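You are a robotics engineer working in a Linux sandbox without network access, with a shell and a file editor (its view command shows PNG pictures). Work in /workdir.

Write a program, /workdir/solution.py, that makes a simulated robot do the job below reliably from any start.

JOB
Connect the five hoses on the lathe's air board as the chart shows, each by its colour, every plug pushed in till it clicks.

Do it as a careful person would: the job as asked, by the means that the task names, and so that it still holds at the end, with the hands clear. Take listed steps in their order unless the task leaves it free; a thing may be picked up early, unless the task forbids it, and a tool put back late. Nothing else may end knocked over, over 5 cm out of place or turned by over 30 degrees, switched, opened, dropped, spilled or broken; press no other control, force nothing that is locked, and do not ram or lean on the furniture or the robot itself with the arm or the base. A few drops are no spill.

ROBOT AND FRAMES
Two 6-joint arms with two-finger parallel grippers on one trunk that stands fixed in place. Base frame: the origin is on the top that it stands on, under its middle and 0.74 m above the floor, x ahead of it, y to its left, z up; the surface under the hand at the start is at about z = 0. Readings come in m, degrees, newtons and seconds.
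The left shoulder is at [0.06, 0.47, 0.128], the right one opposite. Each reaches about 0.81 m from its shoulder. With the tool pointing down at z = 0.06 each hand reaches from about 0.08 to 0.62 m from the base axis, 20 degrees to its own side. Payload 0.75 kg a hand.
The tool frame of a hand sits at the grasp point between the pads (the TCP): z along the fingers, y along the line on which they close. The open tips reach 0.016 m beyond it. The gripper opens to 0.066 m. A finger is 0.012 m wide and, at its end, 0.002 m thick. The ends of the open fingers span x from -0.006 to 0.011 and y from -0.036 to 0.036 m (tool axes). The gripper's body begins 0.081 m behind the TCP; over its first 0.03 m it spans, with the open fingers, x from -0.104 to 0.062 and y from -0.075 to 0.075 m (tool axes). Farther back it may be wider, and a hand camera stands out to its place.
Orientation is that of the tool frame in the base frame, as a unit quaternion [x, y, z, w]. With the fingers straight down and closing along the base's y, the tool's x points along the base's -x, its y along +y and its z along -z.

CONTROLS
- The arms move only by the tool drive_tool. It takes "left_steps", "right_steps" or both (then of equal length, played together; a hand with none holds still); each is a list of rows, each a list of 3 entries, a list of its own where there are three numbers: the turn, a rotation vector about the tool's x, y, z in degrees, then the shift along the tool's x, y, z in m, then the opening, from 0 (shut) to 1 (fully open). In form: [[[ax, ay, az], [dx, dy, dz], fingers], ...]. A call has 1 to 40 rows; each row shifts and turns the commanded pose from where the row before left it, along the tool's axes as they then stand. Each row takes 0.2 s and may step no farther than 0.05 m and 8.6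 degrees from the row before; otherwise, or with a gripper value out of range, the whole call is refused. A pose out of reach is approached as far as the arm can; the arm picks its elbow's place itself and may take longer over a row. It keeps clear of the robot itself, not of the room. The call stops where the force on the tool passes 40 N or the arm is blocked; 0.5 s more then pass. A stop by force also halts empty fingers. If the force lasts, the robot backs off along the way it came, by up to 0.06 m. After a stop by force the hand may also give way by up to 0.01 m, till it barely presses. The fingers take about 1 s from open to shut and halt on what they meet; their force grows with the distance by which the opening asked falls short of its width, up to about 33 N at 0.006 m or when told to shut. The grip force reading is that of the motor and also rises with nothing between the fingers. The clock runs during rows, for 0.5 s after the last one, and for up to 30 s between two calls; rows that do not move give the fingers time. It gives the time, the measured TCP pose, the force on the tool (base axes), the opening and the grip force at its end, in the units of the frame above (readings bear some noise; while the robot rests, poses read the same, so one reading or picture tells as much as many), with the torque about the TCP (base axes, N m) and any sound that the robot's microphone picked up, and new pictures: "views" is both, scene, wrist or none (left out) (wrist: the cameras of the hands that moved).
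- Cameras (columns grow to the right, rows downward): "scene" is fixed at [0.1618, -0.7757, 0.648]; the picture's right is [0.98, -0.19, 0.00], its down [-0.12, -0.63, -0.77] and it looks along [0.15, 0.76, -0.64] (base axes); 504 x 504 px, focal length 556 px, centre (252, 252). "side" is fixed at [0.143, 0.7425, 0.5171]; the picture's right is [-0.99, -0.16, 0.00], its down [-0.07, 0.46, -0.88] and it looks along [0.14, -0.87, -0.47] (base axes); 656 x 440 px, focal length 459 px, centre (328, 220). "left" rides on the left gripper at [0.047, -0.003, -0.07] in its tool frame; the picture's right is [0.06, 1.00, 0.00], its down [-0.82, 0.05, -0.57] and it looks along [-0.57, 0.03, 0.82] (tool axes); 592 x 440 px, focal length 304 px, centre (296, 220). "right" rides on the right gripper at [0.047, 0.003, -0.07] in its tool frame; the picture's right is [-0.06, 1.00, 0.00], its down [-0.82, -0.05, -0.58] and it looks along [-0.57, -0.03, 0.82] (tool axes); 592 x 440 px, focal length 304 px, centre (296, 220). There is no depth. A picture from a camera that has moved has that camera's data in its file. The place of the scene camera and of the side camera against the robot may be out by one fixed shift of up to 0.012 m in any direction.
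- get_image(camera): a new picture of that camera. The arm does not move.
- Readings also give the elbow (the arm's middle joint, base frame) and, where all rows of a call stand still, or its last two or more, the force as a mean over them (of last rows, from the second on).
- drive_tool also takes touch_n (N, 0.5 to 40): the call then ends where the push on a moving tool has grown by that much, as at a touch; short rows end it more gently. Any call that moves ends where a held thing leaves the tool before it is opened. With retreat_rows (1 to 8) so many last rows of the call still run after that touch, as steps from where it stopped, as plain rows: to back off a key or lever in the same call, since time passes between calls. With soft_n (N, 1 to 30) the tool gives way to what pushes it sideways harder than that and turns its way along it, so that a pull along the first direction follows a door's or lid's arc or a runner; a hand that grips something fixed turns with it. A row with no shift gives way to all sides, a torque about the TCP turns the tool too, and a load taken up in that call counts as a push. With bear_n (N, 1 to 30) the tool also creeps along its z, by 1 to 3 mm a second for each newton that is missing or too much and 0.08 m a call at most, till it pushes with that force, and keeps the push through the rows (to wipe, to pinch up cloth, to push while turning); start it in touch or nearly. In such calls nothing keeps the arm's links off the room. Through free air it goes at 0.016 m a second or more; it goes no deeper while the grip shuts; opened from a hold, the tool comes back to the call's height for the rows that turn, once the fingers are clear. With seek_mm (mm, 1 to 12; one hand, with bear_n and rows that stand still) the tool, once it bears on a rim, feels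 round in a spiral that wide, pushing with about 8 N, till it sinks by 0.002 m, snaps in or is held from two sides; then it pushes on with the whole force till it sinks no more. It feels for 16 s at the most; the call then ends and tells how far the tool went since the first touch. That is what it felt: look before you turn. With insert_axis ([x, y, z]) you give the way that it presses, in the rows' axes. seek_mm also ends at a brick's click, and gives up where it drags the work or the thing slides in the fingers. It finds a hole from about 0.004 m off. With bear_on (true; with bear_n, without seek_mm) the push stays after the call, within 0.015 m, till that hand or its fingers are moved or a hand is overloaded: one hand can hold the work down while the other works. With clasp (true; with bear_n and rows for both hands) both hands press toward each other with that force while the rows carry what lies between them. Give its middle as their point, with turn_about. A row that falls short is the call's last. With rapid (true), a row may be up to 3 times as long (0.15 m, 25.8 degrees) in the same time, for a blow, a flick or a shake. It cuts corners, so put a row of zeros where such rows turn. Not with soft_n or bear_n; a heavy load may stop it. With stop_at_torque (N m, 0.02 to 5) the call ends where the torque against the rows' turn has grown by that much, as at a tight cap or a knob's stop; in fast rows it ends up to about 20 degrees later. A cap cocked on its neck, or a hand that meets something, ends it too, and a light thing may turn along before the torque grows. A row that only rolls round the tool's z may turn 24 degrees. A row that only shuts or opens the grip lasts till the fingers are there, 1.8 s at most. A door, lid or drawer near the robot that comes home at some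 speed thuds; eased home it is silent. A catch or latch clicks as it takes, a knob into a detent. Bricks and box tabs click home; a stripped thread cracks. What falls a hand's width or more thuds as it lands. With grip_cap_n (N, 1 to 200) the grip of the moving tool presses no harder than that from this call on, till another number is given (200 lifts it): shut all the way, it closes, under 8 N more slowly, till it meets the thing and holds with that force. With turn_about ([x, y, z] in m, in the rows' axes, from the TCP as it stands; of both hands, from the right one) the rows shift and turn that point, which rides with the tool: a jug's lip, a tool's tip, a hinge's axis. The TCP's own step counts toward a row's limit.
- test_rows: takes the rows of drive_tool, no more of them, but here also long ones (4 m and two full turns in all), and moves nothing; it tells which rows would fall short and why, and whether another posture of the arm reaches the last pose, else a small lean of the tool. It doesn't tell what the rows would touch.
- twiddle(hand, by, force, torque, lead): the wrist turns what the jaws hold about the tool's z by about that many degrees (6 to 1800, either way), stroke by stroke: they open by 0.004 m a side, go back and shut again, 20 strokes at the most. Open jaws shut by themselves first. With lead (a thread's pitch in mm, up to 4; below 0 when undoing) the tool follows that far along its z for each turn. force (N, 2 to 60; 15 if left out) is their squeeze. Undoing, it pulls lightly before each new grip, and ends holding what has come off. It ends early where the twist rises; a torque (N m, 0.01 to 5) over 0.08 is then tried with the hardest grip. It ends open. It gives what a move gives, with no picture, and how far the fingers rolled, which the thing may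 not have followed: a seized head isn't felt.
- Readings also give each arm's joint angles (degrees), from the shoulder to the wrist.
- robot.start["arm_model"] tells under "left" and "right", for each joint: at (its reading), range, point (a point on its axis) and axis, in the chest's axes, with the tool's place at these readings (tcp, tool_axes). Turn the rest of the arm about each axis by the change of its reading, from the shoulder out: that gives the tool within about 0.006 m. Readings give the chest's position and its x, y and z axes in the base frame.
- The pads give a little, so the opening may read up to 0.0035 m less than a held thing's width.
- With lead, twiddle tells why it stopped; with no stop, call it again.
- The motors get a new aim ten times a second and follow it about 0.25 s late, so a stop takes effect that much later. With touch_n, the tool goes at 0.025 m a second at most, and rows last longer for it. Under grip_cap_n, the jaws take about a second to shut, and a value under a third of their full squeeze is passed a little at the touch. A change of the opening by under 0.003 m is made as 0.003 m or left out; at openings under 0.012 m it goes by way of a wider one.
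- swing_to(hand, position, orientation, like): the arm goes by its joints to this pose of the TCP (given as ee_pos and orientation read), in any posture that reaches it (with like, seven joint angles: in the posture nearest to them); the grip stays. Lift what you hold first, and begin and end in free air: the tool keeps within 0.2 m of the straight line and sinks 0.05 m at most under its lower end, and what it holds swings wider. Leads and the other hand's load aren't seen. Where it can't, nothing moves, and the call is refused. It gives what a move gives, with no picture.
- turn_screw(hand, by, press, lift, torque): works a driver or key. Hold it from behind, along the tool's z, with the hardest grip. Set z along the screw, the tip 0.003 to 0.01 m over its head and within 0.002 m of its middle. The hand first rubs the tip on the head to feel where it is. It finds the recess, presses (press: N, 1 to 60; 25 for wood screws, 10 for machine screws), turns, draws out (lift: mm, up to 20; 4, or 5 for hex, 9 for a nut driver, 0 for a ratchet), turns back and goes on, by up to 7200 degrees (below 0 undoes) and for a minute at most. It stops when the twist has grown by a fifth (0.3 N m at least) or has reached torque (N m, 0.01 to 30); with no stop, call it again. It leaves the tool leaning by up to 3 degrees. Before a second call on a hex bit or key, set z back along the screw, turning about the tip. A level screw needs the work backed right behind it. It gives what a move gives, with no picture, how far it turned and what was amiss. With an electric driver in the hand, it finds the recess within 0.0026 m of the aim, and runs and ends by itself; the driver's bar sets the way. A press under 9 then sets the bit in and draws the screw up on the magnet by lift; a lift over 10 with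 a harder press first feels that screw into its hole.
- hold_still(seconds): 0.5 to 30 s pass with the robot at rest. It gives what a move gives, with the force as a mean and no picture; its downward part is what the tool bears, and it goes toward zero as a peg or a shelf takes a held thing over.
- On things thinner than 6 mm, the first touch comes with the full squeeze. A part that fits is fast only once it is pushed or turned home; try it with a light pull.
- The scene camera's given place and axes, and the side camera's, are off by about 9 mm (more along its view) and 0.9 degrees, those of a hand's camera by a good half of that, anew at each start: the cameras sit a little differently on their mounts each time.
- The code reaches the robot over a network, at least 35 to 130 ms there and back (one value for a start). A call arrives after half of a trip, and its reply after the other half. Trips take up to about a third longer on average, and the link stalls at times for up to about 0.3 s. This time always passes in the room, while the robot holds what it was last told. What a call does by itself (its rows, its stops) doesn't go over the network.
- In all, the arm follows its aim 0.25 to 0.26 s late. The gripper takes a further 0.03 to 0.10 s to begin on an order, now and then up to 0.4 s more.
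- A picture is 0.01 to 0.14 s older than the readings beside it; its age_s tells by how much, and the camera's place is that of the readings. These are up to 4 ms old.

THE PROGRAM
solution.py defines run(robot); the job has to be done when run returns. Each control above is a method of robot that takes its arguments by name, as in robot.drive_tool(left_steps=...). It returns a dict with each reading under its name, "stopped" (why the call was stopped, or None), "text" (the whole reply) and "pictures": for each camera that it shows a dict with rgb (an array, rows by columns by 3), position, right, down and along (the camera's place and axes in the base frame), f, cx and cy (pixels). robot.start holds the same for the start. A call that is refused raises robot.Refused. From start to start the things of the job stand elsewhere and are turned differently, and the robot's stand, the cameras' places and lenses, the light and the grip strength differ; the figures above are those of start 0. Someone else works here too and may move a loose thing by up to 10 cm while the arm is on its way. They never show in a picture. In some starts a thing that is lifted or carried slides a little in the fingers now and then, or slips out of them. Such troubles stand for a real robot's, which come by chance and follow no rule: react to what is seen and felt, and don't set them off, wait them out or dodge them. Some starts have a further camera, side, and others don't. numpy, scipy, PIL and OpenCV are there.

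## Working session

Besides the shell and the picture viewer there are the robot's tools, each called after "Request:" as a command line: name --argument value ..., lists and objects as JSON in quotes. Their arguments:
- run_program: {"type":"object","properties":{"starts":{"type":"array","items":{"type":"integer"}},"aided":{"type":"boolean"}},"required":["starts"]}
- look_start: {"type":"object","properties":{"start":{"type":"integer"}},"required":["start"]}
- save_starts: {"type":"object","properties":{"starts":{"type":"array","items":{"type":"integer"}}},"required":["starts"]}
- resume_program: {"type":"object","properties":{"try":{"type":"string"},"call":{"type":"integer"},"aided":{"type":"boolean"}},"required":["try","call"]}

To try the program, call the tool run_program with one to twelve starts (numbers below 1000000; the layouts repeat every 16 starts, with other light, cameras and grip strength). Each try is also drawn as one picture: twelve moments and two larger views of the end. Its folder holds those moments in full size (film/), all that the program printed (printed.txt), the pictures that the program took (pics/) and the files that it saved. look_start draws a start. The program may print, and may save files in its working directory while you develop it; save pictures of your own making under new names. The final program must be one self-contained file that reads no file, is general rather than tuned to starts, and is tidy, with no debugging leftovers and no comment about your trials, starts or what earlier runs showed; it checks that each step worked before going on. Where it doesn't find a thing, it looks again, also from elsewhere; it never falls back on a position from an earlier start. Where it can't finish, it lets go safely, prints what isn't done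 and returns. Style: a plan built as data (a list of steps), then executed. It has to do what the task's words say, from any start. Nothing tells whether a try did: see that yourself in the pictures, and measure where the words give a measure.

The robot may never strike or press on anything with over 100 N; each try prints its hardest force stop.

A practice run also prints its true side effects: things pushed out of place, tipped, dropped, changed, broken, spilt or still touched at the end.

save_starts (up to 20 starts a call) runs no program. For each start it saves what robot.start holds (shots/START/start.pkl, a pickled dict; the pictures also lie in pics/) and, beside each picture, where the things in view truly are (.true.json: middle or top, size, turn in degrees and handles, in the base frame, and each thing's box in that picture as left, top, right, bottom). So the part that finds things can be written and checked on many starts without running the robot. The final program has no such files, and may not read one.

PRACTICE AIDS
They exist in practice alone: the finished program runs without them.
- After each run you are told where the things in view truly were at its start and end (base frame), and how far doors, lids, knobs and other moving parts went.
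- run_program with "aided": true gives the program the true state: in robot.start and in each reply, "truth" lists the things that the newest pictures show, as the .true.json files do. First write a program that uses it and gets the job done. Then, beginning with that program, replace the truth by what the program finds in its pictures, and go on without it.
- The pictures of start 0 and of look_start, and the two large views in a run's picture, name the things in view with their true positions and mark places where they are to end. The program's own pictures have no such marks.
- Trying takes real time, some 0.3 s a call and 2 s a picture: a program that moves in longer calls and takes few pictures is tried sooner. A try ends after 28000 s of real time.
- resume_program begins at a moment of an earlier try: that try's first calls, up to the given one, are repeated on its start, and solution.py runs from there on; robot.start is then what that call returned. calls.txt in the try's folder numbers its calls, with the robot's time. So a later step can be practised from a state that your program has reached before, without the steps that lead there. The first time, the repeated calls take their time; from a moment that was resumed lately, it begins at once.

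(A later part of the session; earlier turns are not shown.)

```bash
cd /workdir; cat > mont.py <<'E'
import sys,cv2,numpy as np
def mont(files,out,cols=3,scale=1.0,flip=True):
    ims=[]
    for f in files:
        im=cv2.imread(f) if isinstance(f,str) else f
        if isinstance(f,str) and flip and ('_left' in f or '_right' in f): im=np.ascontiguousarray(im[::-1,::-1])
        im=cv2.resize(im,None,fx=scale,fy=scale,interpolation=cv2.INTER_AREA if scale<1 else cv2.INTER_CUBIC)
        if isinstance(f,str): cv2.putText(im,f.split('/')[-1][:-4],(4,16),0,.5,(255,0,255),1)
        ims.append(im)
    w=max(i.shape[1] for i in ims);h=max(i.shape[0] for i in ims)
    cols=min(cols,len(ims))
    M=np.zeros((h*((len(ims)+cols-1)//cols),w*cols,3),np.uint8)
    for k,i in enumerate(ims): M[(k//cols)*h:(k//cols)*h+i.shape[0],(k%cols)*w:(k%cols)*w+i.shape[1]]=i
    cv2.imwrite(out,M)
if __name__=='__main__':
    mont(sys.argv[4:],sys.argv[1],int(sys.argv[2]),float(sys.argv[3]))
E
cd runs/002_start0/pics; python3 /workdir/mont.py /workdir/v/a.png 3 1 001_left.png 009_left.png 010_left.png 011_left.png 012_right.png 014_right.png 015_right.png 016_right.png 014_scene.png
```

```text
(no output)
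```

View /workdir/v/a.png

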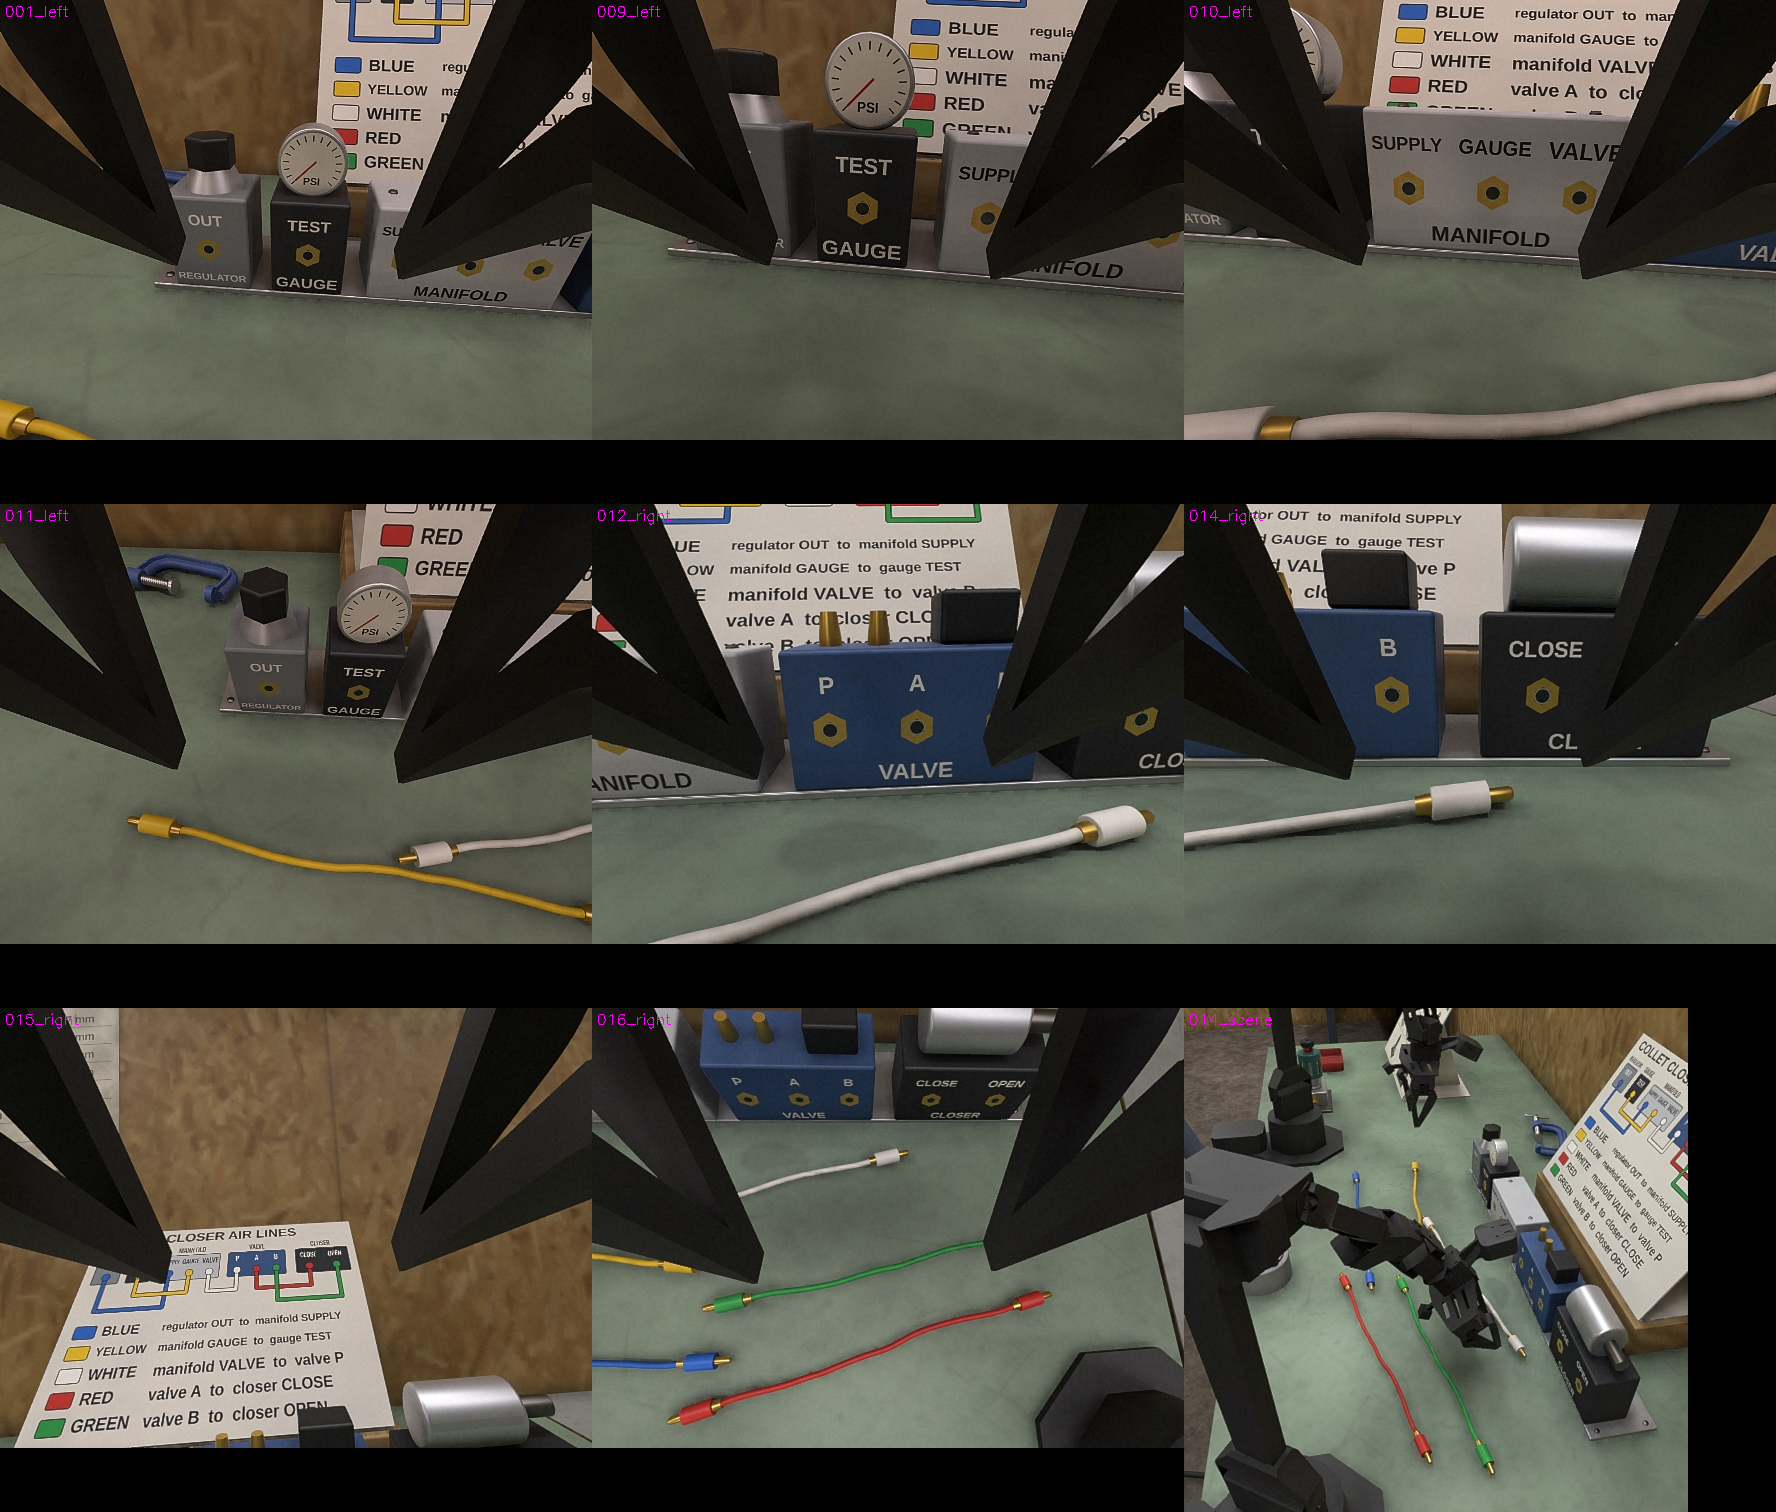

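```bash
cd /workdir; python3 - <<'E'
import cv2,numpy as np
from mont import mont
d='runs/002_start0/pics/'
def crop(f,x,y,w,h,s):
    im=cv2.imread(d+f)[::-1,::-1]
    return cv2.resize(np.ascontiguousarray(im[y:y+h,x:x+w]),None,fx=s,fy=s,interpolation=cv2.INTER_CUBIC)
mont([crop('014_right.png',215,260,130,70,6),crop('012_right.png',450,285,130,70,6),crop('012_right.png',215,190,130,70,6),crop('011_left.png',230,155,130,70,6)],'v/a.png',2)
E
```

```text
(no output)
```

View /workdir/v/a.png

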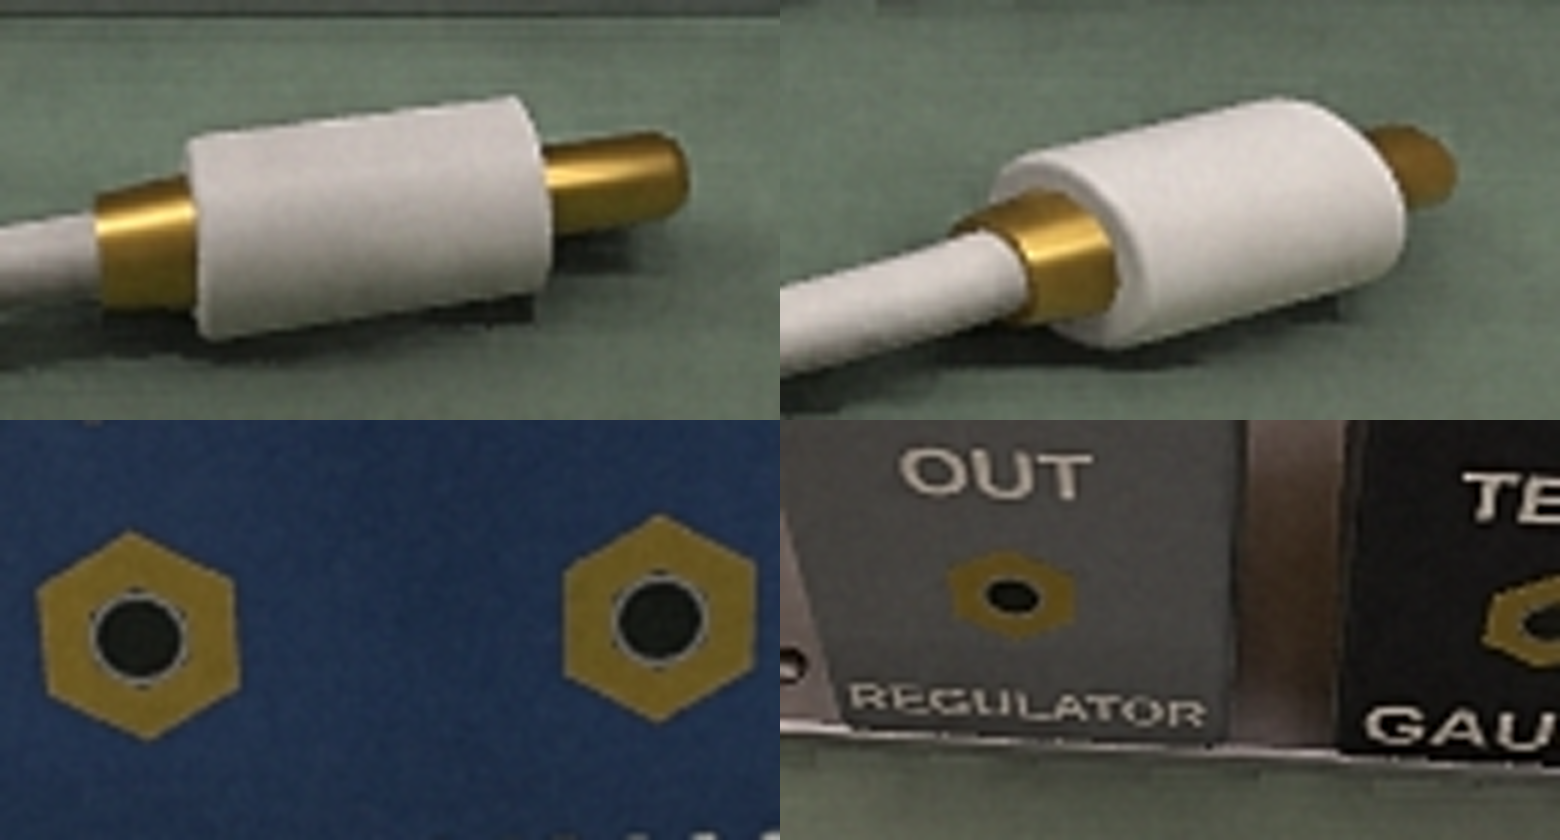

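```bash
cd /workdir; cat > dev.py <<'E'
import json,cv2,numpy as np,pickle,glob
np.set_printoptions(precision=4, suppress=True, linewidth=160)
def loadpic(f):
    d=json.load(open(f[:-4]+'.json')); d={k:(np.array(v) if isinstance(v,list) else v) for k,v in d.items()}
    d['rgb']=cv2.imread(f)[:,:,::-1].copy(); return d
def camR(p): return np.array([p['right'],p['down'],p['along']]).T
def ray(p,u,v): return camR(p)@np.array([(u-p['cx'])/p['f'],(v-p['cy'])/p['f'],1])
def start(s): return pickle.load(open(f'/workdir/shots/{s}/start.pkl','rb'))
E
python3 - <<'E'
from dev import *
d='runs/002_start0/pics/'
obs={'OUT':[('001_left',208,249),('011_left',268,184)],
'TEST':[('001_left',307,256),('009_left',270,208),('011_left',358,188)],
'SUPPLY':[('009_left',395,218),('010_left',224,188)],
'GAUGE':[('001_left',470,266),('010_left',308,193)],
'VALVE':[('001_left',538,270),('010_left',395,197)],
'P':[('012_right',238,226),('016_right',155,91)],
'A':[('012_right',325,223),('016_right',206,91)],
'B':[('014_right',207,191),('016_right',257,91)],
'CLOSE':[('014_right',358,191),('016_right',339,92),('012_right',549,216)],
'OPEN':[('016_right',403,92)]}
for k,o in obs.items():
    A=np.zeros((3,3));b=np.zeros(3);out=[]
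    for f,u,v in o:
        p=loadpic(d+f+'.png'); r=ray(p,591-u,439-v); r/=np.linalg.norm(r)
        M=np.eye(3)-np.outer(r,r);A+=M;b+=M@p['position']
        out.append(p['position']+r*(0.455-p['position'][0])/r[0])
    print(k,np.linalg.lstsq(A,b,rcond=None)[0],*out)
for s in range(0,16,3):
    st=start(s)
    for h in('left','right'):
        p=st['pictures'][h]
        from scipy.spatial.transform import Rotation as Rot
        R=Rot.from_quat(st[h+'_orientation']).as_matrix()
        print(s,h,R.T@(p['position']-st[h+'_ee_pos']),(R.T@camR(p)).T.ravel(),p['f'],p['cx'],p['cy'])
E
```

```text
OUT [0.4392 0.2287 0.0487] [0.455  0.2335 0.0394] [0.455  0.2332 0.0292]
TEST [0.4381 0.1451 0.0481] [0.455  0.1439 0.0368] [0.455  0.1462 0.0436] [0.455  0.1429 0.0275]
SUPPLY [0.4247 0.0675 0.0531] [0.455  0.0582 0.0423] [0.455  0.0758 0.0461]
GAUGE [0.4275 0.0175 0.0523] [0.455  0.0003 0.0342] [0.455  0.0173 0.0453]
VALVE [ 0.4269 -0.0337  0.0521] [ 0.455  -0.0582  0.0333] [ 0.455  -0.0423  0.0452]
P [ 0.4288 -0.0787  0.0457] [ 0.455  -0.0843  0.0313] [ 0.455  -0.0518  0.012 ]
A [ 0.4221 -0.1311  0.0481] [ 0.455  -0.1461  0.0294] [ 0.455  -0.1098  0.009 ]
B [ 0.4332 -0.1798  0.0424] [ 0.455  -0.1823  0.038 ] [ 0.455  -0.1695  0.0059]
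CLOSE [ 0.4181 -0.2697  0.0441] [ 0.455  -0.2868  0.0351] [ 0.455  -0.2692 -0.0013] [ 0.455  -0.3136  0.0237]
OPEN [ 0.2723 -0.2226  0.2769] [ 0.455  -0.3505 -0.0056]
0 left [ 0.0477 -0.0028 -0.0705] [ 0.0592  0.9983 -0.0003 -0.8168  0.0483 -0.5749 -0.5739  0.0341  0.8182] 303.9 296.0 220.0
0 right [ 0.0473  0.003  -0.0697] [-0.059   0.9982  0.0014 -0.817  -0.0475 -0.5746 -0.5735 -0.035   0.8185] 303.9 296.0 220.0
3 left [ 0.0476 -0.0035 -0.0708] [ 0.0603  0.9981 -0.0014 -0.818   0.0487 -0.5731 -0.572   0.0357  0.8194] 303.9 296.0 220.0
3 right [ 0.0471  0.0031 -0.0693] [-0.0604  0.9982 -0.     -0.8172 -0.0494 -0.5742 -0.5731 -0.0347  0.8188] 303.9 296.0 220.0
6 left [ 0.0467 -0.0026 -0.0708] [ 0.059   0.9982 -0.0017 -0.8172  0.0473 -0.5744 -0.5734  0.0352  0.8186] 303.9 296.0 220.0
6 right [ 0.0476  0.0027 -0.0695] [-0.0603  0.9982 -0.0021 -0.817  -0.0506 -0.5744 -0.5735 -0.0328  0.8186] 303.9 296.0 220.0
9 left [ 0.0477 -0.0034 -0.0707] [ 0.0612  0.9981  0.0015 -0.8177  0.051  -0.5735 -0.5725  0.0338  0.8192] 303.9 296.0 220.0
9 right [ 0.0473  0.0029 -0.0696] [-0.0589  0.9983  0.0003 -0.816  -0.0481 -0.5761 -0.575  -0.0342  0.8174] 303.9 296.0 220.0
12 left [ 0.0469 -0.0023 -0.0711] [ 0.0593  0.9982  0.0005 -0.8166  0.0488 -0.5751 -0.5741  0.0337  0.8181] 303.9 296.0 220.0
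12 right [ 0.0473  0.003  -0.0692] [-0.0597  0.9982  0.0005 -0.8161 -0.0486 -0.5759 -0.5749 -0.0347  0.8175] 303.9 296.0 220.0
15 left [ 0.0466 -0.003  -0.071 ] [ 0.0619  0.9981 -0.0005 -0.8164  0.0503 -0.5754 -0.5742  0.0361  0.8179] 303.9 296.0 220.0
15 right [ 0.0474  0.0029 -0.0689] [-0.0602  0.9982 -0.001  -0.8156 -0.0497 -0.5764 -0.5755 -0.0339  0.8171] 303.9 296.0 220.0
```

```bash
cd /workdir; cat > solution.py <<'E'
import numpy as np, os, sys, time, pickle
from scipy.spatial.transform import Rotation as Rot
np.set_printoptions(precision=4, suppress=True, linewidth=160)
def orient(yaw, tilt):
    R0=np.diag([-1.,1,-1])
    return Rot.from_euler('z',yaw,degrees=True).as_matrix()@Rot.from_euler('y',-tilt,degrees=True).as_matrix()@R0
def pose(r,h): return np.array(r[h+'_ee_pos']), Rot.from_quat(r[h+'_orientation']).as_matrix()
def rows(p0,R0,p1,R1,g,n=None,step=0.03):
    rv=Rot.from_matrix(R0.T@R1).as_rotvec()
    if n is None: n=int(max(1,np.ceil(np.linalg.norm(p1-p0)/step),np.ceil(np.degrees(np.linalg.norm(rv))/7)))
    out=[];R=R0
    for i in range(n):
        out.append([list(np.degrees(rv/n)),list(R.T@(p1-p0)/n),g]); R=R@Rot.from_rotvec(rv/n).as_matrix()
    return out
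def run(robot):
    r=robot.start; log=[]
    def show(h,tag):
        extra={k:v for k,v in r.items() if k not in robot.start and 'allow' not in k}
        print(len(log),tag,r['t'],np.array(r[h+'_ee_pos']),r['stopped'],'F',r[h+'_force'],'g',r[h+'_finger_gap'],r[h+'_finger_force'],extra)
        log.append(r)
    def go(h,p,R,g=1.0,views='none',step=0.03,**k):
        nonlocal r
        p0,R0=pose(r,h)
        r=robot.drive_tool(**{h+'_steps':rows(p0,R0,np.array(p),R,g,step=step)},views=views,**k)
        show(h,'go')
    def raw(h,rw,**k):
        nonlocal r
        r=robot.drive_tool(**{h+'_steps':rw},**k); show(h,'raw')
    for h,P,yaw,port in (('right',[0.219,-0.379,0],-76,[0.428,-0.266,0.046]),('left',[0.273,-0.027,0],-97,[0.428,0.019,0.048])):
        P=np.array(P);T=25;R=orient(yaw,T);d=np.array([np.cos(np.radians(yaw)),np.sin(np.radians(yaw)),0])
        P=P-0.004*d
        go(h,P+[0,0,0.12],R,1,'wrist')
        go(h,P+[0,0,0.05],R,.6,'wrist');go(h,P+[0,0,0.05],R,.6,'wrist')
        go(h,P+[0,0,0.0],R,.6,'wrist',touch_n=6)
        raw(h,[[[0,0,0],[0,0,0],0]],views='both')
        go(h,P+[0,0,0.1],R,0,'both')
        port=np.array(port);R=orient(0,T)
        go(h,port+[-0.08,0,0.06],R,0,'both')
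        go(h,port+[-0.06,0,0.012],R,0,'wrist')
        go(h,port+[-0.045,0,0.012],R,0,'wrist')
        go(h,port+[-0.035,0,0.012],R,0,'both')
        raw(h,[[[0,0,0],[0,0,0],0]]*3,views='both',bear_n=25,seek_mm=8,insert_axis=list(R.T@[1,0,0]))
        print(r['text'])
        raw(h,[[[0,0,0],[0,0,0],0.5]],views='both')
        go(h,pose(r,h)[0]+[-0.03,0,0.08],R,.5,'both')
        go(h,[0.3,0.3 if h=='left' else -0.35,0.25],orient(0,-10),1,'both')
    pickle.dump(log,open('log.pkl','wb'))
E
```

```text
(no output)
```

Request:
run_program --starts '[0]' --aided true

```text
start 0: the program ran to its end; ended at 59 s after 28 calls; force stops 2, the hardest at 40 N; side effects: none; picture: runs/003_start0/film.png
truly, at the start (base frame, m): blue hose middle [0.181, 0.119, 0.004]; blue hose plug middle [0.181, 0.29, 0.007], turned -127.0 degrees; blue hose plug middle [0.181, -0.052, 0.007], turned -114.0 degrees; yellow hose middle [0.293, 0.143, 0.004]; yellow hose plug middle [0.313, 0.312, 0.007], turned -128.0 degrees; yellow hose plug middle [0.273, -0.027, 0.007], turned -132.0 degrees; white hose middle [0.345, -0.07, 0.004]; white hose plug middle [0.306, 0.096, 0.007], turned -110.0 degrees; white hose plug middle [0.385, -0.237, 0.007], turned -108.0 degrees; red hose middle [0.179, -0.213, 0.004]; red hose plug middle [0.139, -0.047, 0.007], turned -115.0 degrees; red hose plug middle [0.219, -0.379, 0.007], turned -105.0 degrees; green hose middle [0.263, -0.239, 0.004]; green hose plug middle [0.233, -0.07, 0.007], turned -114.0 degrees; green hose plug middle [0.293, -0.407, 0.007], turned -112.0 degrees; hose chart middle [0.644, -0.06, 0.193], turned -90.0 degrees
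truly, at the end (base frame, m): blue hose middle [0.181, 0.119, 0.004]; blue hose plug middle [0.181, 0.29, 0.008], turned -171.0 degrees; blue hose plug middle [0.181, -0.052, 0.008], turned -8.0 degrees; yellow hose middle [0.278, 0.101, 0.02]; yellow hose plug middle [0.195, 0.243, 0.008], turned -160.0 degrees; yellow hose plug middle [0.414, 0.025, 0.046], turned -60.0 degrees; white hose middle [0.345, -0.07, 0.004]; white hose plug middle [0.306, 0.096, 0.007], turned -110.0 degrees; white hose plug middle [0.385, -0.237, 0.007], turned -108.0 degrees; red hose middle [0.253, -0.204, 0.007]; red hose plug middle [0.127, -0.093, 0.008], turned -124.0 degrees; red hose plug middle [0.406, -0.276, 0.008], turned 173.0 degrees; green hose middle [0.263, -0.238, 0.004]; green hose plug middle [0.233, -0.07, 0.008], turned -12.0 degrees; green hose plug middle [0.293, -0.407, 0.008], turned -147.0 degrees; g clamp middle [0.65, 0.4, 0.013], turned -105.0 degrees
1, the hardest at 40 N'}
21 go 49.8 [0.3664 0.0187 0.062 ] None F [-4.5, 7.9, 1.4] g 0.0135 32.7 {'stops so far': '1, the hardest at 40 N'}
22 go 50.6 [0.3819 0.0199 0.0578] None F [-6.5, 11.4, 0.2] g 0.0135 33.3 {'stops so far': '1, the hardest at 40 N'}
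23 go 51.4 [0.394  0.0199 0.0602] None F [-7.1, 12.0, -0.4] g 0.0135 33.4 {'stops so far': '1, the hardest at 40 N'}
24 raw 54.2 [0.4018 0.018  0.0594] stopped in row 3 (left hand): the force on the tool passed its limit at 40 N (the readings are from after the stop); the commanded pose is now the measured one F [2.5, -2.9, -0.2] g 0.0135 32.8 {'left_mean force': [-14.77, 17.48, 2.6], 'right_mean force': [-0.9, -0.47, -0.55], 'the left tool went since the first touch': [0.0037, -0.0006, -0.001], 'stops so far': '2, the hardest at 40 N', 'stopped in row 3 (left hand)': 'the force on the tool passed its limit at 40 N (the readings are from after the stop); the commanded pose is now the measured one'}
t: 54.2
left_ee_pos: [0.4018, 0.018, 0.0594]
left_orientation: [0.001, 0.979, -0.002, 0.204]
left_force: [2.5, -2.9, -0.2]
left_mean force: [-14.77, 17.48, 2.6]
left_torque: [-0.12, 0.08, -0.02]
left_finger_gap: 0.0135
left_finger_force: 32.8
left_joint angles: [59.8, 38.5, 0.0, 67.5, -22.5, 63.3, 68.0]
left_elbow: [0.1771, 0.2681, 0.326]
right_ee_pos: [0.298, -0.3509, 0.251]
right_orientation: [0.0, 0.996, 0.004, -0.085]
right_force: [-0.9, -0.5, -0.7]
right_mean force: [-0.9, -0.47, -0.55]
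right_torque: [0.04, -0.1, -0.03]
right_finger_gap: 0.0655
right_finger_force: 0.2
right_joint angles: [23.4, -11.9, 0.0, 99.2, 4.3, 101.4, 23.9]
right_elbow: [0.057, -0.4708, 0.4341]
left joints allow a turn about the tool's z of: [240.0, -100.0]
the left tool went since the first touch: [0.0037, -0.0006, -0.001]
chest position: [0.0, -0.0001, 0.1279]
chest axes: [[1.0, 0.0, 0.0], [0.0, 1.0, 0.0], [0.0, 0.0, 1.0]]
stops so far: 2, the hardest at 40 N
stopped in row 3 (left hand): the force on the tool passed its limit at 40 N (the readings are from after the stop); the commanded pose is now the measured one
25 raw 55.2 [0.4023 0.0189 0.059 ] None F [5.4, -7.0, 2.1] g 0.0325 0.1 {'left_mean force': [4.2, -7.14, 1.29], 'right_mean force': [-0.78, 0.05, -0.5], 'stops so far': '2, the hardest at 40 N'}
26 go 56.4 [0.3722 0.0197 0.1223] None F [0.0, 1.0, -5.6] g 0.0325 0.0 {'stops so far': '2, the hardest at 40 N'}
27 go 59.4 [0.2998 0.3005 0.2574] None F [8.7, -5.7, 4.4] g 0.0655 0.1 {'stops so far': '2, the hardest at 40 N'}
```

```bash
cd /workdir/runs/003_start0; head -62 printed.txt | grep -E '^[0-9]' | cut -c1-260; cd pics; ls *.png | tr '\n' ' '
```

```text
0 go 3.0 [ 0.2174 -0.3718  0.1209] None F [4.9, 8.5, 0.2] g 0.066 0.0 {}
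1 go 4.2 [ 0.2198 -0.3738  0.0543] None F [0.5, 3.0, 5.5] g 0.04 0.1 {}
2 go 5.0 [ 0.2194 -0.3768  0.049 ] None F [2.0, 0.4, 5.4] g 0.04 0.1 {}
3 go 7.4 [ 0.2182 -0.3755  0.0151] stopped in row 2 (right hand): the force on the tool changed by as much as was asked; the commanded pose now lies on the row's line, as far along as the tool got F [-0.2, 1.7, 0.6] g 0.0398 0.0 {'stopped in row 2 (right hand)
4 raw 8.6 [ 0.218  -0.3765  0.0154] None F [0.6, 2.5, -0.8] g 0.0135 32.5 {'left_mean force': [2.07, -3.52, 2.85], 'right_mean force': [-0.08, 1.6, -0.07]}
5 go 9.8 [ 0.2158 -0.3778  0.0931] None F [-2.0, -0.6, -8.1] g 0.0135 32.9 {}
6 go 12.7 [ 0.3448 -0.2689  0.1137] None F [-7.6, -6.4, -1.8] g 0.0135 33.1 {}
7 go 13.9 [ 0.3706 -0.2618  0.0625] None F [-3.8, -2.4, 2.8] g 0.0135 33.0 {}
8 go 14.7 [ 0.3809 -0.2681  0.0544] None F [-8.8, -5.7, 0.5] g 0.0135 33.0 {}
9 go 15.5 [ 0.3934 -0.265   0.0578] None F [-8.8, -6.2, -1.4] g 0.0135 32.8 {}
10 raw 30.6 [ 0.4146 -0.2643  0.0587] stopped in row 3 (right hand): the force on the tool passed its limit at 40 N (the readings are from after the stop); the commanded pose is now the measured one F [5.8, 4.2, 3.1] g 0.0135 32.9 {'left_mean force': [0.77, -1
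11 raw 31.6 [ 0.4146 -0.2647  0.0586] None F [-0.1, 0.0, -0.1] g 0.0325 0.0 {'left_mean force': [0.18, -0.84, 0.3], 'right_mean force': [1.95, 0.55, 0.41], 'stops so far': '1, the hardest at 40 N'}
12 go 32.8 [ 0.3856 -0.2648  0.1315] None F [5.3, 2.4, -4.6] g 0.0325 0.1 {'stops so far': '1, the hardest at 40 N'}
13 go 34.7 [ 0.2973 -0.3508  0.2481] None F [-1.9, 1.0, -9.0] g 0.0655 0.1 {'stops so far': '1, the hardest at 40 N'}
14 go 38.4 [ 0.2734 -0.0226  0.127 ] None F [-0.2, -0.8, 3.9] g 0.066 0.1 {'stops so far': '1, the hardest at 40 N'}
15 go 39.6 [ 0.2736 -0.0243  0.0522] None F [1.2, -1.4, 4.9] g 0.04 0.1 {'stops so far': '1, the hardest at 40 N'}
16 go 40.4 [ 0.273  -0.0226  0.0483] None F [1.1, -2.6, 3.6] g 0.04 0.0 {'stops so far': '1, the hardest at 40 N'}
17 go 42.7 [ 0.2728 -0.023   0.0199] stopped in row 2 (left hand): the force on the tool changed by as much as was asked; the commanded pose now lies on the row's line, as far along as the tool got F [-1.6, 2.8, -0.4] g 0.04 0.1 {'stops so far': '1, the hardes
18 raw 43.9 [ 0.273  -0.021   0.0195] None F [0.3, 2.1, -0.1] g 0.0135 33.2 {'left_mean force': [-1.18, 2.1, -0.58], 'right_mean force': [-1.59, -0.12, -1.55], 'stops so far': '1, the hardest at 40 N'}
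19 go 45.1 [ 0.2725 -0.0206  0.0836] None F [-0.4, -0.7, -7.2] g 0.0135 32.6 {'stops so far': '1, the hardest at 40 N'}
20 go 48.6 [0.3482 0.0173 0.1283] None F [-4.3, 13.2, -2.9] g 0.0135 32.8 {'stops so far': '1, the hardest at 40 N'}
21 go 49.8 [0.3664 0.0187 0.062 ] None F [-4.5, 7.9, 1.4] g 0.0135 32.7 {'stops so far': '1, the hardest at 40 N'}
22 go 50.6 [0.3819 0.0199 0.0578] None F [-6.5, 11.4, 0.2] g 0.0135 33.3 {'stops so far': '1, the hardest at 40 N'}
23 go 51.4 [0.394  0.0199 0.0602] None F [-7.1, 12.0, -0.4] g 0.0135 33.4 {'stops so far': '1, the hardest at 40 N'}
24 raw 54.2 [0.4018 0.018  0.0594] stopped in row 3 (left hand): the force on the tool passed its limit at 40 N (the readings are from after the stop); the commanded pose is now the measured one F [2.5, -2.9, -0.2] g 0.0135 32.8 {'left_mean force': [-14.77, 17
000_left.png 000_right.png 000_scene.png 000_side.png 001_right.png 002_right.png 003_right.png 005_right.png 006_right.png 006_scene.png 007_right.png 007_scene.png 008_right.png 008_scene.png 009_right.png 010_right.png 011_right.png 011_scene.png 012_right.png 012_scene.png 013_right.png 013_scene.png 014_right.png 014_scene.png 015_right.png 015_scene.png 016_left.png 017_left.png 018_left.png 020_left.png 021_left.png 021_scene.png 022_left.png 022_scene.png 023_left.png 023_scene.png 024_left.png 025_left.png 026_left.png 026_scene.png 027_left.png 027_scene.png 028_left.png 028_scene.png 029_left.png 029_scene.png 030_left.png 030_scene.png 
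```

```bash
cd /workdir/runs/003_start0/pics; python3 /workdir/mont.py /workdir/v/a.png 3 1 003_right.png 006_right.png 011_right.png 012_right.png 021_left.png 026_left.png 027_left.png 028_left.png 030_scene.png; grep -o "'the right tool went[^}]*" ../printed.txt | cut -c1-100; grep -i -E "sound|click|heard" ../printed.txt | head
```

```text
'the right tool went since the first touch': [0.0074, -0.0015, 0.0017], 'stops so far': '1, the hard
```

View /workdir/v/a.png

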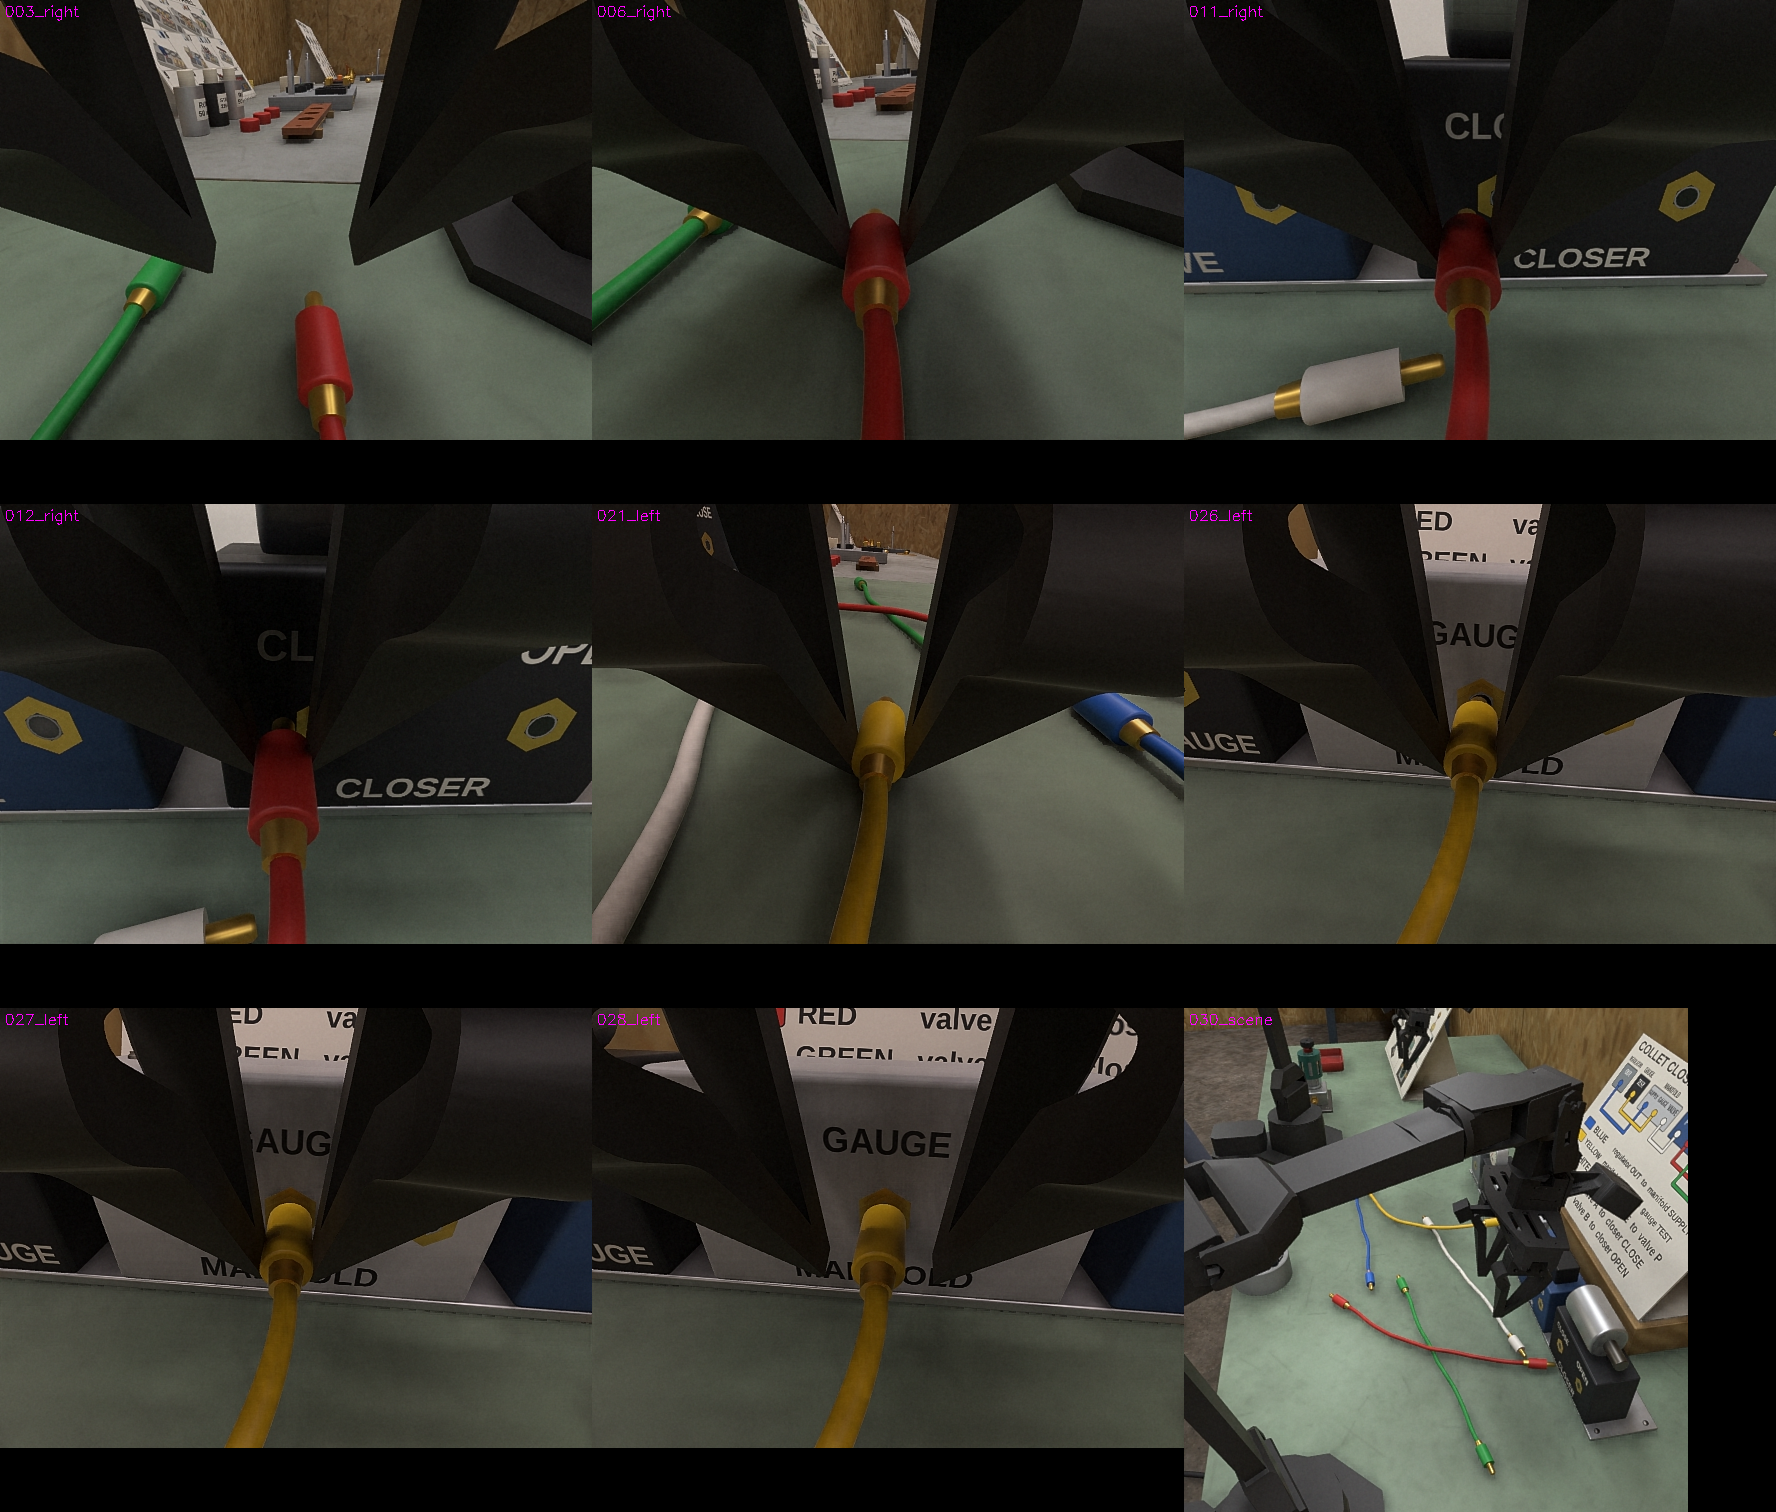

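```bash
cd /workdir; cp solution.py exp2.py; python3 - <<'E'
s=open('exp2.py').read()
i=s.index("    for h,P,yaw,port in")
s=s[:i]+'''    h='left'
    def tr():
        print('    ',[(t['centre'],t['yaw'],t['tilt']) for t in r.get('truth',[]) if t['name']=='yellow hose plug' and t['centre'][0]>.35], np.array(r[h+'_joint angles']),r[h+'_torque'])
    def step(d,g=0,n=1,**k):
        R=pose(r,h)[1]
        raw(h,[[[0,0,0],list(R.T@d/n),g]]*n+[[[0,0,0],[0,0,0],g]]*2,views='wrist',**k);tr()
    step(np.zeros(3))
    for i in range(10):
        step(np.array([0.003,0,0]))
        if r['stopped']: break
    for i in range(10):
        step(np.array([-0.004,0,0]))
    pickle.dump(log,open('log.pkl','wb'))
'''
s=s.replace("if k not in robot.start and 'allow' not in k","if k not in robot.start and 'allow' not in k and 'stop' not in k and 'right' not in k")
s=s.replace("r['stopped'],'F'","(r['stopped'] or '')[:70],'F'")
open('solution.py','w').write(s)
E
tail -8 runs/003_start0/calls.txt
```

```text
21 48.6 s drive_tool
22 49.8 s drive_tool
23 50.6 s drive_tool
24 51.4 s drive_tool
25 54.2 s drive_tool
26 55.2 s drive_tool
27 56.4 s drive_tool
28 59.4 s drive_tool
```

Request:
resume_program --try "003_start0" --call 25 --aided true

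```text
start 0: the program ran to its end; ended at 75 s after 17 calls; force stops 3, the hardest at 40 N; side effects: ab yellow hose b is still touched; picture: runs/004_start0/film.png
truly, at the start (base frame, m): blue hose middle [0.181, 0.119, 0.004]; blue hose plug middle [0.181, 0.29, 0.007], turned -127.0 degrees; blue hose plug middle [0.181, -0.052, 0.007], turned -114.0 degrees; yellow hose middle [0.293, 0.143, 0.004]; yellow hose plug middle [0.313, 0.312, 0.007], turned -128.0 degrees; yellow hose plug middle [0.273, -0.027, 0.007], turned -132.0 degrees; white hose middle [0.345, -0.07, 0.004]; white hose plug middle [0.306, 0.096, 0.007], turned -110.0 degrees; white hose plug middle [0.385, -0.237, 0.007], turned -108.0 degrees; red hose middle [0.179, -0.213, 0.004]; red hose plug middle [0.139, -0.047, 0.007], turned -115.0 degrees; red hose plug middle [0.219, -0.379, 0.007], turned -105.0 degrees; green hose middle [0.263, -0.239, 0.004]; green hose plug middle [0.233, -0.07, 0.007], turned -114.0 degrees; green hose plug middle [0.293, -0.407, 0.007], turned -112.0 degrees; hose chart middle [0.644, -0.06, 0.193], turned -90.0 degrees
truly, at the end (base frame, m): blue hose middle [0.181, 0.119, 0.004]; blue hose plug middle [0.181, 0.29, 0.008], turned -174.0 degrees; blue hose plug middle [0.181, -0.052, 0.008], turned -7.0 degrees; yellow hose middle [0.244, 0.096, 0.014]; yellow hose plug middle [0.193, 0.244, 0.008], turned -171.0 degrees; yellow hose plug middle [0.375, 0.026, 0.034], turned -7.0 degrees; white hose middle [0.345, -0.07, 0.004]; white hose plug middle [0.306, 0.096, 0.007], turned -110.0 degrees; white hose plug middle [0.385, -0.237, 0.007], turned -108.0 degrees; red hose middle [0.253, -0.204, 0.007]; red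 hose plug middle [0.127, -0.093, 0.008], turned -124.0 degrees; red hose plug middle [0.406, -0.276, 0.008], turned 173.0 degrees; green hose middle [0.263, -0.238, 0.004]; green hose plug middle [0.233, -0.07, 0.008], turned -12.0 degrees; green hose plug middle [0.293, -0.407, 0.008], turned -147.0 degrees; hose chart middle [0.644, -0.06, 0.193], turned -90.0 degrees
3.0 {}
     [([0.414, 0.024, 0.046], -98.0, 90)] [ 59.7  39.    0.   66.5 -21.8  64.4  67.4] [-0.19, -0.15, -0.05]
4 raw 60.2 [0.4021 0.0181 0.0599]  F [-21.4, 24.2, 0.1] g 0.0135 32.9 {}
     [([0.414, 0.024, 0.046], -110.0, 89)] [ 59.6  39.1   0.   66.1 -21.5  64.9  67.2] [-0.13, -0.19, 0.07]
5 raw 61.4 [0.4022 0.018  0.0599]  F [-26.1, 29.0, 1.4] g 0.0135 33.1 {}
     [([0.414, 0.024, 0.046], -113.0, 89)] [ 59.5  39.5   0.   65.4 -21.2  65.6  67. ] [-0.08, -0.2, 0.15]
6 raw 62.4 [0.4023 0.0178 0.0597] stopped in row 2 (left hand): the force on the tool passed its limit a F [2.8, -4.7, 0.0] g 0.0135 32.9 {}
     [([0.414, 0.024, 0.046], -97.0, 90)] [ 59.5  39.6   0.   65.1 -21.   65.8  67. ] [-0.03, 0.06, 0.01]
7 raw 63.6 [0.4022 0.0178 0.0596]  F [7.9, -11.7, 2.7] g 0.0135 32.8 {}
     [([0.414, 0.024, 0.046], -84.0, 90)] [ 59.6  39.6   0.   65.2 -21.4  65.8  67.1] [0.25, 0.1, 0.0]
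8 raw 64.8 [0.4018 0.0184 0.0591]  F [12.9, -14.2, 0.3] g 0.0135 33.1 {}
     [([0.414, 0.025, 0.046], -54.0, 91)] [ 59.7  39.3   0.   66.  -21.9  65.   67.3] [0.04, 0.02, -0.19]
9 raw 66.0 [0.3922 0.0173 0.0566]  F [6.3, -9.0, -0.7] g 0.0135 33.5 {}
     [([0.404, 0.023, 0.043], -42.0, 91)] [ 60.5  38.9   0.   67.1 -21.5  65.1  68.3] [-0.21, -0.2, -0.15]
10 raw 67.2 [0.387  0.0188 0.0518]  F [7.0, -12.0, -1.3] g 0.0135 32.9 {}
     [([0.399, 0.025, 0.038], -35.0, 91)] [ 60.9  38.9   0.   68.  -21.5  65.1  68.9] [0.08, 0.04, 0.01]
11 raw 68.5 [0.3823 0.0198 0.0477]  F [7.9, -13.3, -2.6] g 0.0135 33.8 {}
     [([0.395, 0.026, 0.034], -19.0, 91)] [ 61.3  38.8   0.   68.7 -21.5  65.1  69.4] [0.22, 0.14, 0.12]
12 raw 69.7 [0.3788 0.0202 0.0469]  F [9.2, -15.8, -2.0] g 0.0135 33.2 {}
     [([0.391, 0.027, 0.034], -9.0, 91)] [ 61.6  38.6   0.   69.4 -21.6  65.   69.8] [0.22, 0.17, 0.1]
13 raw 70.9 [0.3751 0.0203 0.0473]  F [9.1, -16.3, -2.6] g 0.0135 33.0 {}
     [([0.387, 0.027, 0.034], -7.0, 91)] [ 62.   38.2   0.   70.1 -21.7  64.9  70.3] [0.27, 0.2, 0.13]
14 raw 72.1 [0.3712 0.0199 0.0468]  F [5.7, -12.0, -3.1] g 0.0135 32.9 {}
     [([0.383, 0.027, 0.034], -9.0, 91)] [ 62.4  37.8   0.   70.8 -21.9  64.6  70.9] [0.13, 0.1, 0.05]
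15 raw 73.3 [0.3671 0.02   0.0471]  F [7.7, -15.8, -1.7] g 0.0135 33.1 {}
     [([0.379, 0.027, 0.034], -5.0, 91)] [ 62.8  37.4   0.   71.5 -22.   64.6  71.4] [0.27, 0.16, 0.08]
16 raw 74.5 [0.3631 0.0192 0.0475]  F [9.6, -15.5, -2.5] g 0.0135 33.3 {}
     [([0.375, 0.026, 0.034], -7.0, 91)] [ 63.3  37.1   0.   72.  -22.1  64.5  72. ] [0.2, 0.17, 0.11]
```

```bash
cd /workdir; head -9 runs/004_start0/printed.txt | cut -c1-200; python3 - <<'E'
import pickle
for d in('003','004'):
    L=pickle.load(open(f'runs/{d}_start0/log.pkl','rb'))
    ks=set()
    for r in L: ks|=set(r)
    print(ks)
L=pickle.load(open(f'runs/003_start0/log.pkl','rb'))
print([t for t in L[24]['truth'] if 'yellow' in t['name']])
E
ls runs/004_start0; grep -rn -i -E "click|sound" runs/003_start0/*.txt runs/004_start0/*.txt
```

```text
0 raw 55.4 [0.4017 0.0181 0.0595]  F [1.9, -3.3, 0.4] g 0.0135 33.3 {}
     [([0.414, 0.024, 0.046], -70.0, 91)] [ 59.9  38.5   0.   67.5 -22.5  63.3  68. ] [-0.01, 0.09, 0.01]
1 raw 56.6 [0.4017 0.0182 0.0595]  F [-8.3, 14.1, -4.4] g 0.0135 33.5 {}
     [([0.414, 0.024, 0.046], -74.0, 90)] [ 59.8  38.5   0.   67.5 -22.4  63.4  67.8] [-0.27, -0.08, -0.14]
2 raw 57.8 [0.4018 0.0182 0.0597]  F [-12.6, 17.1, -3.2] g 0.0135 32.8 {}
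     [([0.414, 0.024, 0.046], -85.0, 90)] [ 59.7  38.7   0.   67.1 -22.1  63.8  67.6] [-0.2, -0.13, -0.07]
3 raw 59.0 [0.4019 0.0181 0.0598]  F [-17.3, 21.4, -1.4] g 0.0135 33.0 {}
     [([0.414, 0.024, 0.046], -98.0, 90)] [ 59.7  39.    0.   66.5 -21.8  64.4  67.4] [-0.19, -0.15, -0.05]
4 raw 60.2 [0.4021 0.0181 0.0599]  F [-21.4, 24.2, 0.1] g 0.0135 32.9 {}
{'left_orientation', 'stopped in row 3 (left hand)', 'right_force', "right joints allow a turn about the tool's z of", 'left_finger_force', "left joints allow a turn about the tool's z of", 't', 'left_joint angles', 'right_torque', 'stops so far', 'the left tool went since the first touch', 'right_ee_pos', 'text', 'stopped in row 2 (right hand)', 'left_mean force', 'the right tool went since the first touch', 'right_joint angles', 'truth', 'left_finger_gap', 'right_finger_gap', 'chest axes', 'stopped in row 3 (right hand)', 'left_ee_pos', 'stopped in row 2 (left hand)', 'stopped', 'left_torque', 'left_elbow', 'chest position', 'right_mean force', 'pictures', 'right_orientation', 'right_finger_force', 'left_force', 'right_elbow'}
{'left_orientation', 'right_force', 'left_finger_force', "left joints allow a turn about the tool's z of", 't', 'left_joint angles', 'right_torque', 'stops so far', 'right_ee_pos', 'text', 'left_mean force', 'right_joint angles', 'truth', 'left_finger_gap', 'right_finger_gap', 'chest axes', 'stopped in row 2 (left hand)', 'left_ee_pos', 'stopped', 'left_torque', 'left_elbow', 'chest position', 'right_mean force', 'pictures', 'right_orientation', 'right_finger_force', 'left_force', 'right_elbow'}
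[{'name': 'yellow hose', 'centre': [0.279, 0.101, 0.02], 'corners': [[0.202, 0.223, 0.007], [0.386, 0.022, 0.046], [0.393, 0.023, 0.046], [0.202, 0.223, 0.007]], 'top_z': 0.046}, {'name': 'yellow hose plug', 'centre': [0.195, 0.243, 0.008], 'size': [0.015, 0.015, 0.046], 'yaw': -160.0, 'tilt': 90, 'foot_top_z': [-0.001, 0.016]}, {'name': 'yellow hose plug', 'centre': [0.414, 0.024, 0.046], 'size': [0.015, 0.015, 0.046], 'yaw': -71.0, 'tilt': 90, 'foot_top_z': [0.038, 0.054]}]
calls.txt
film
film.png
log.pkl
pics
printed.txt
solution.py
```

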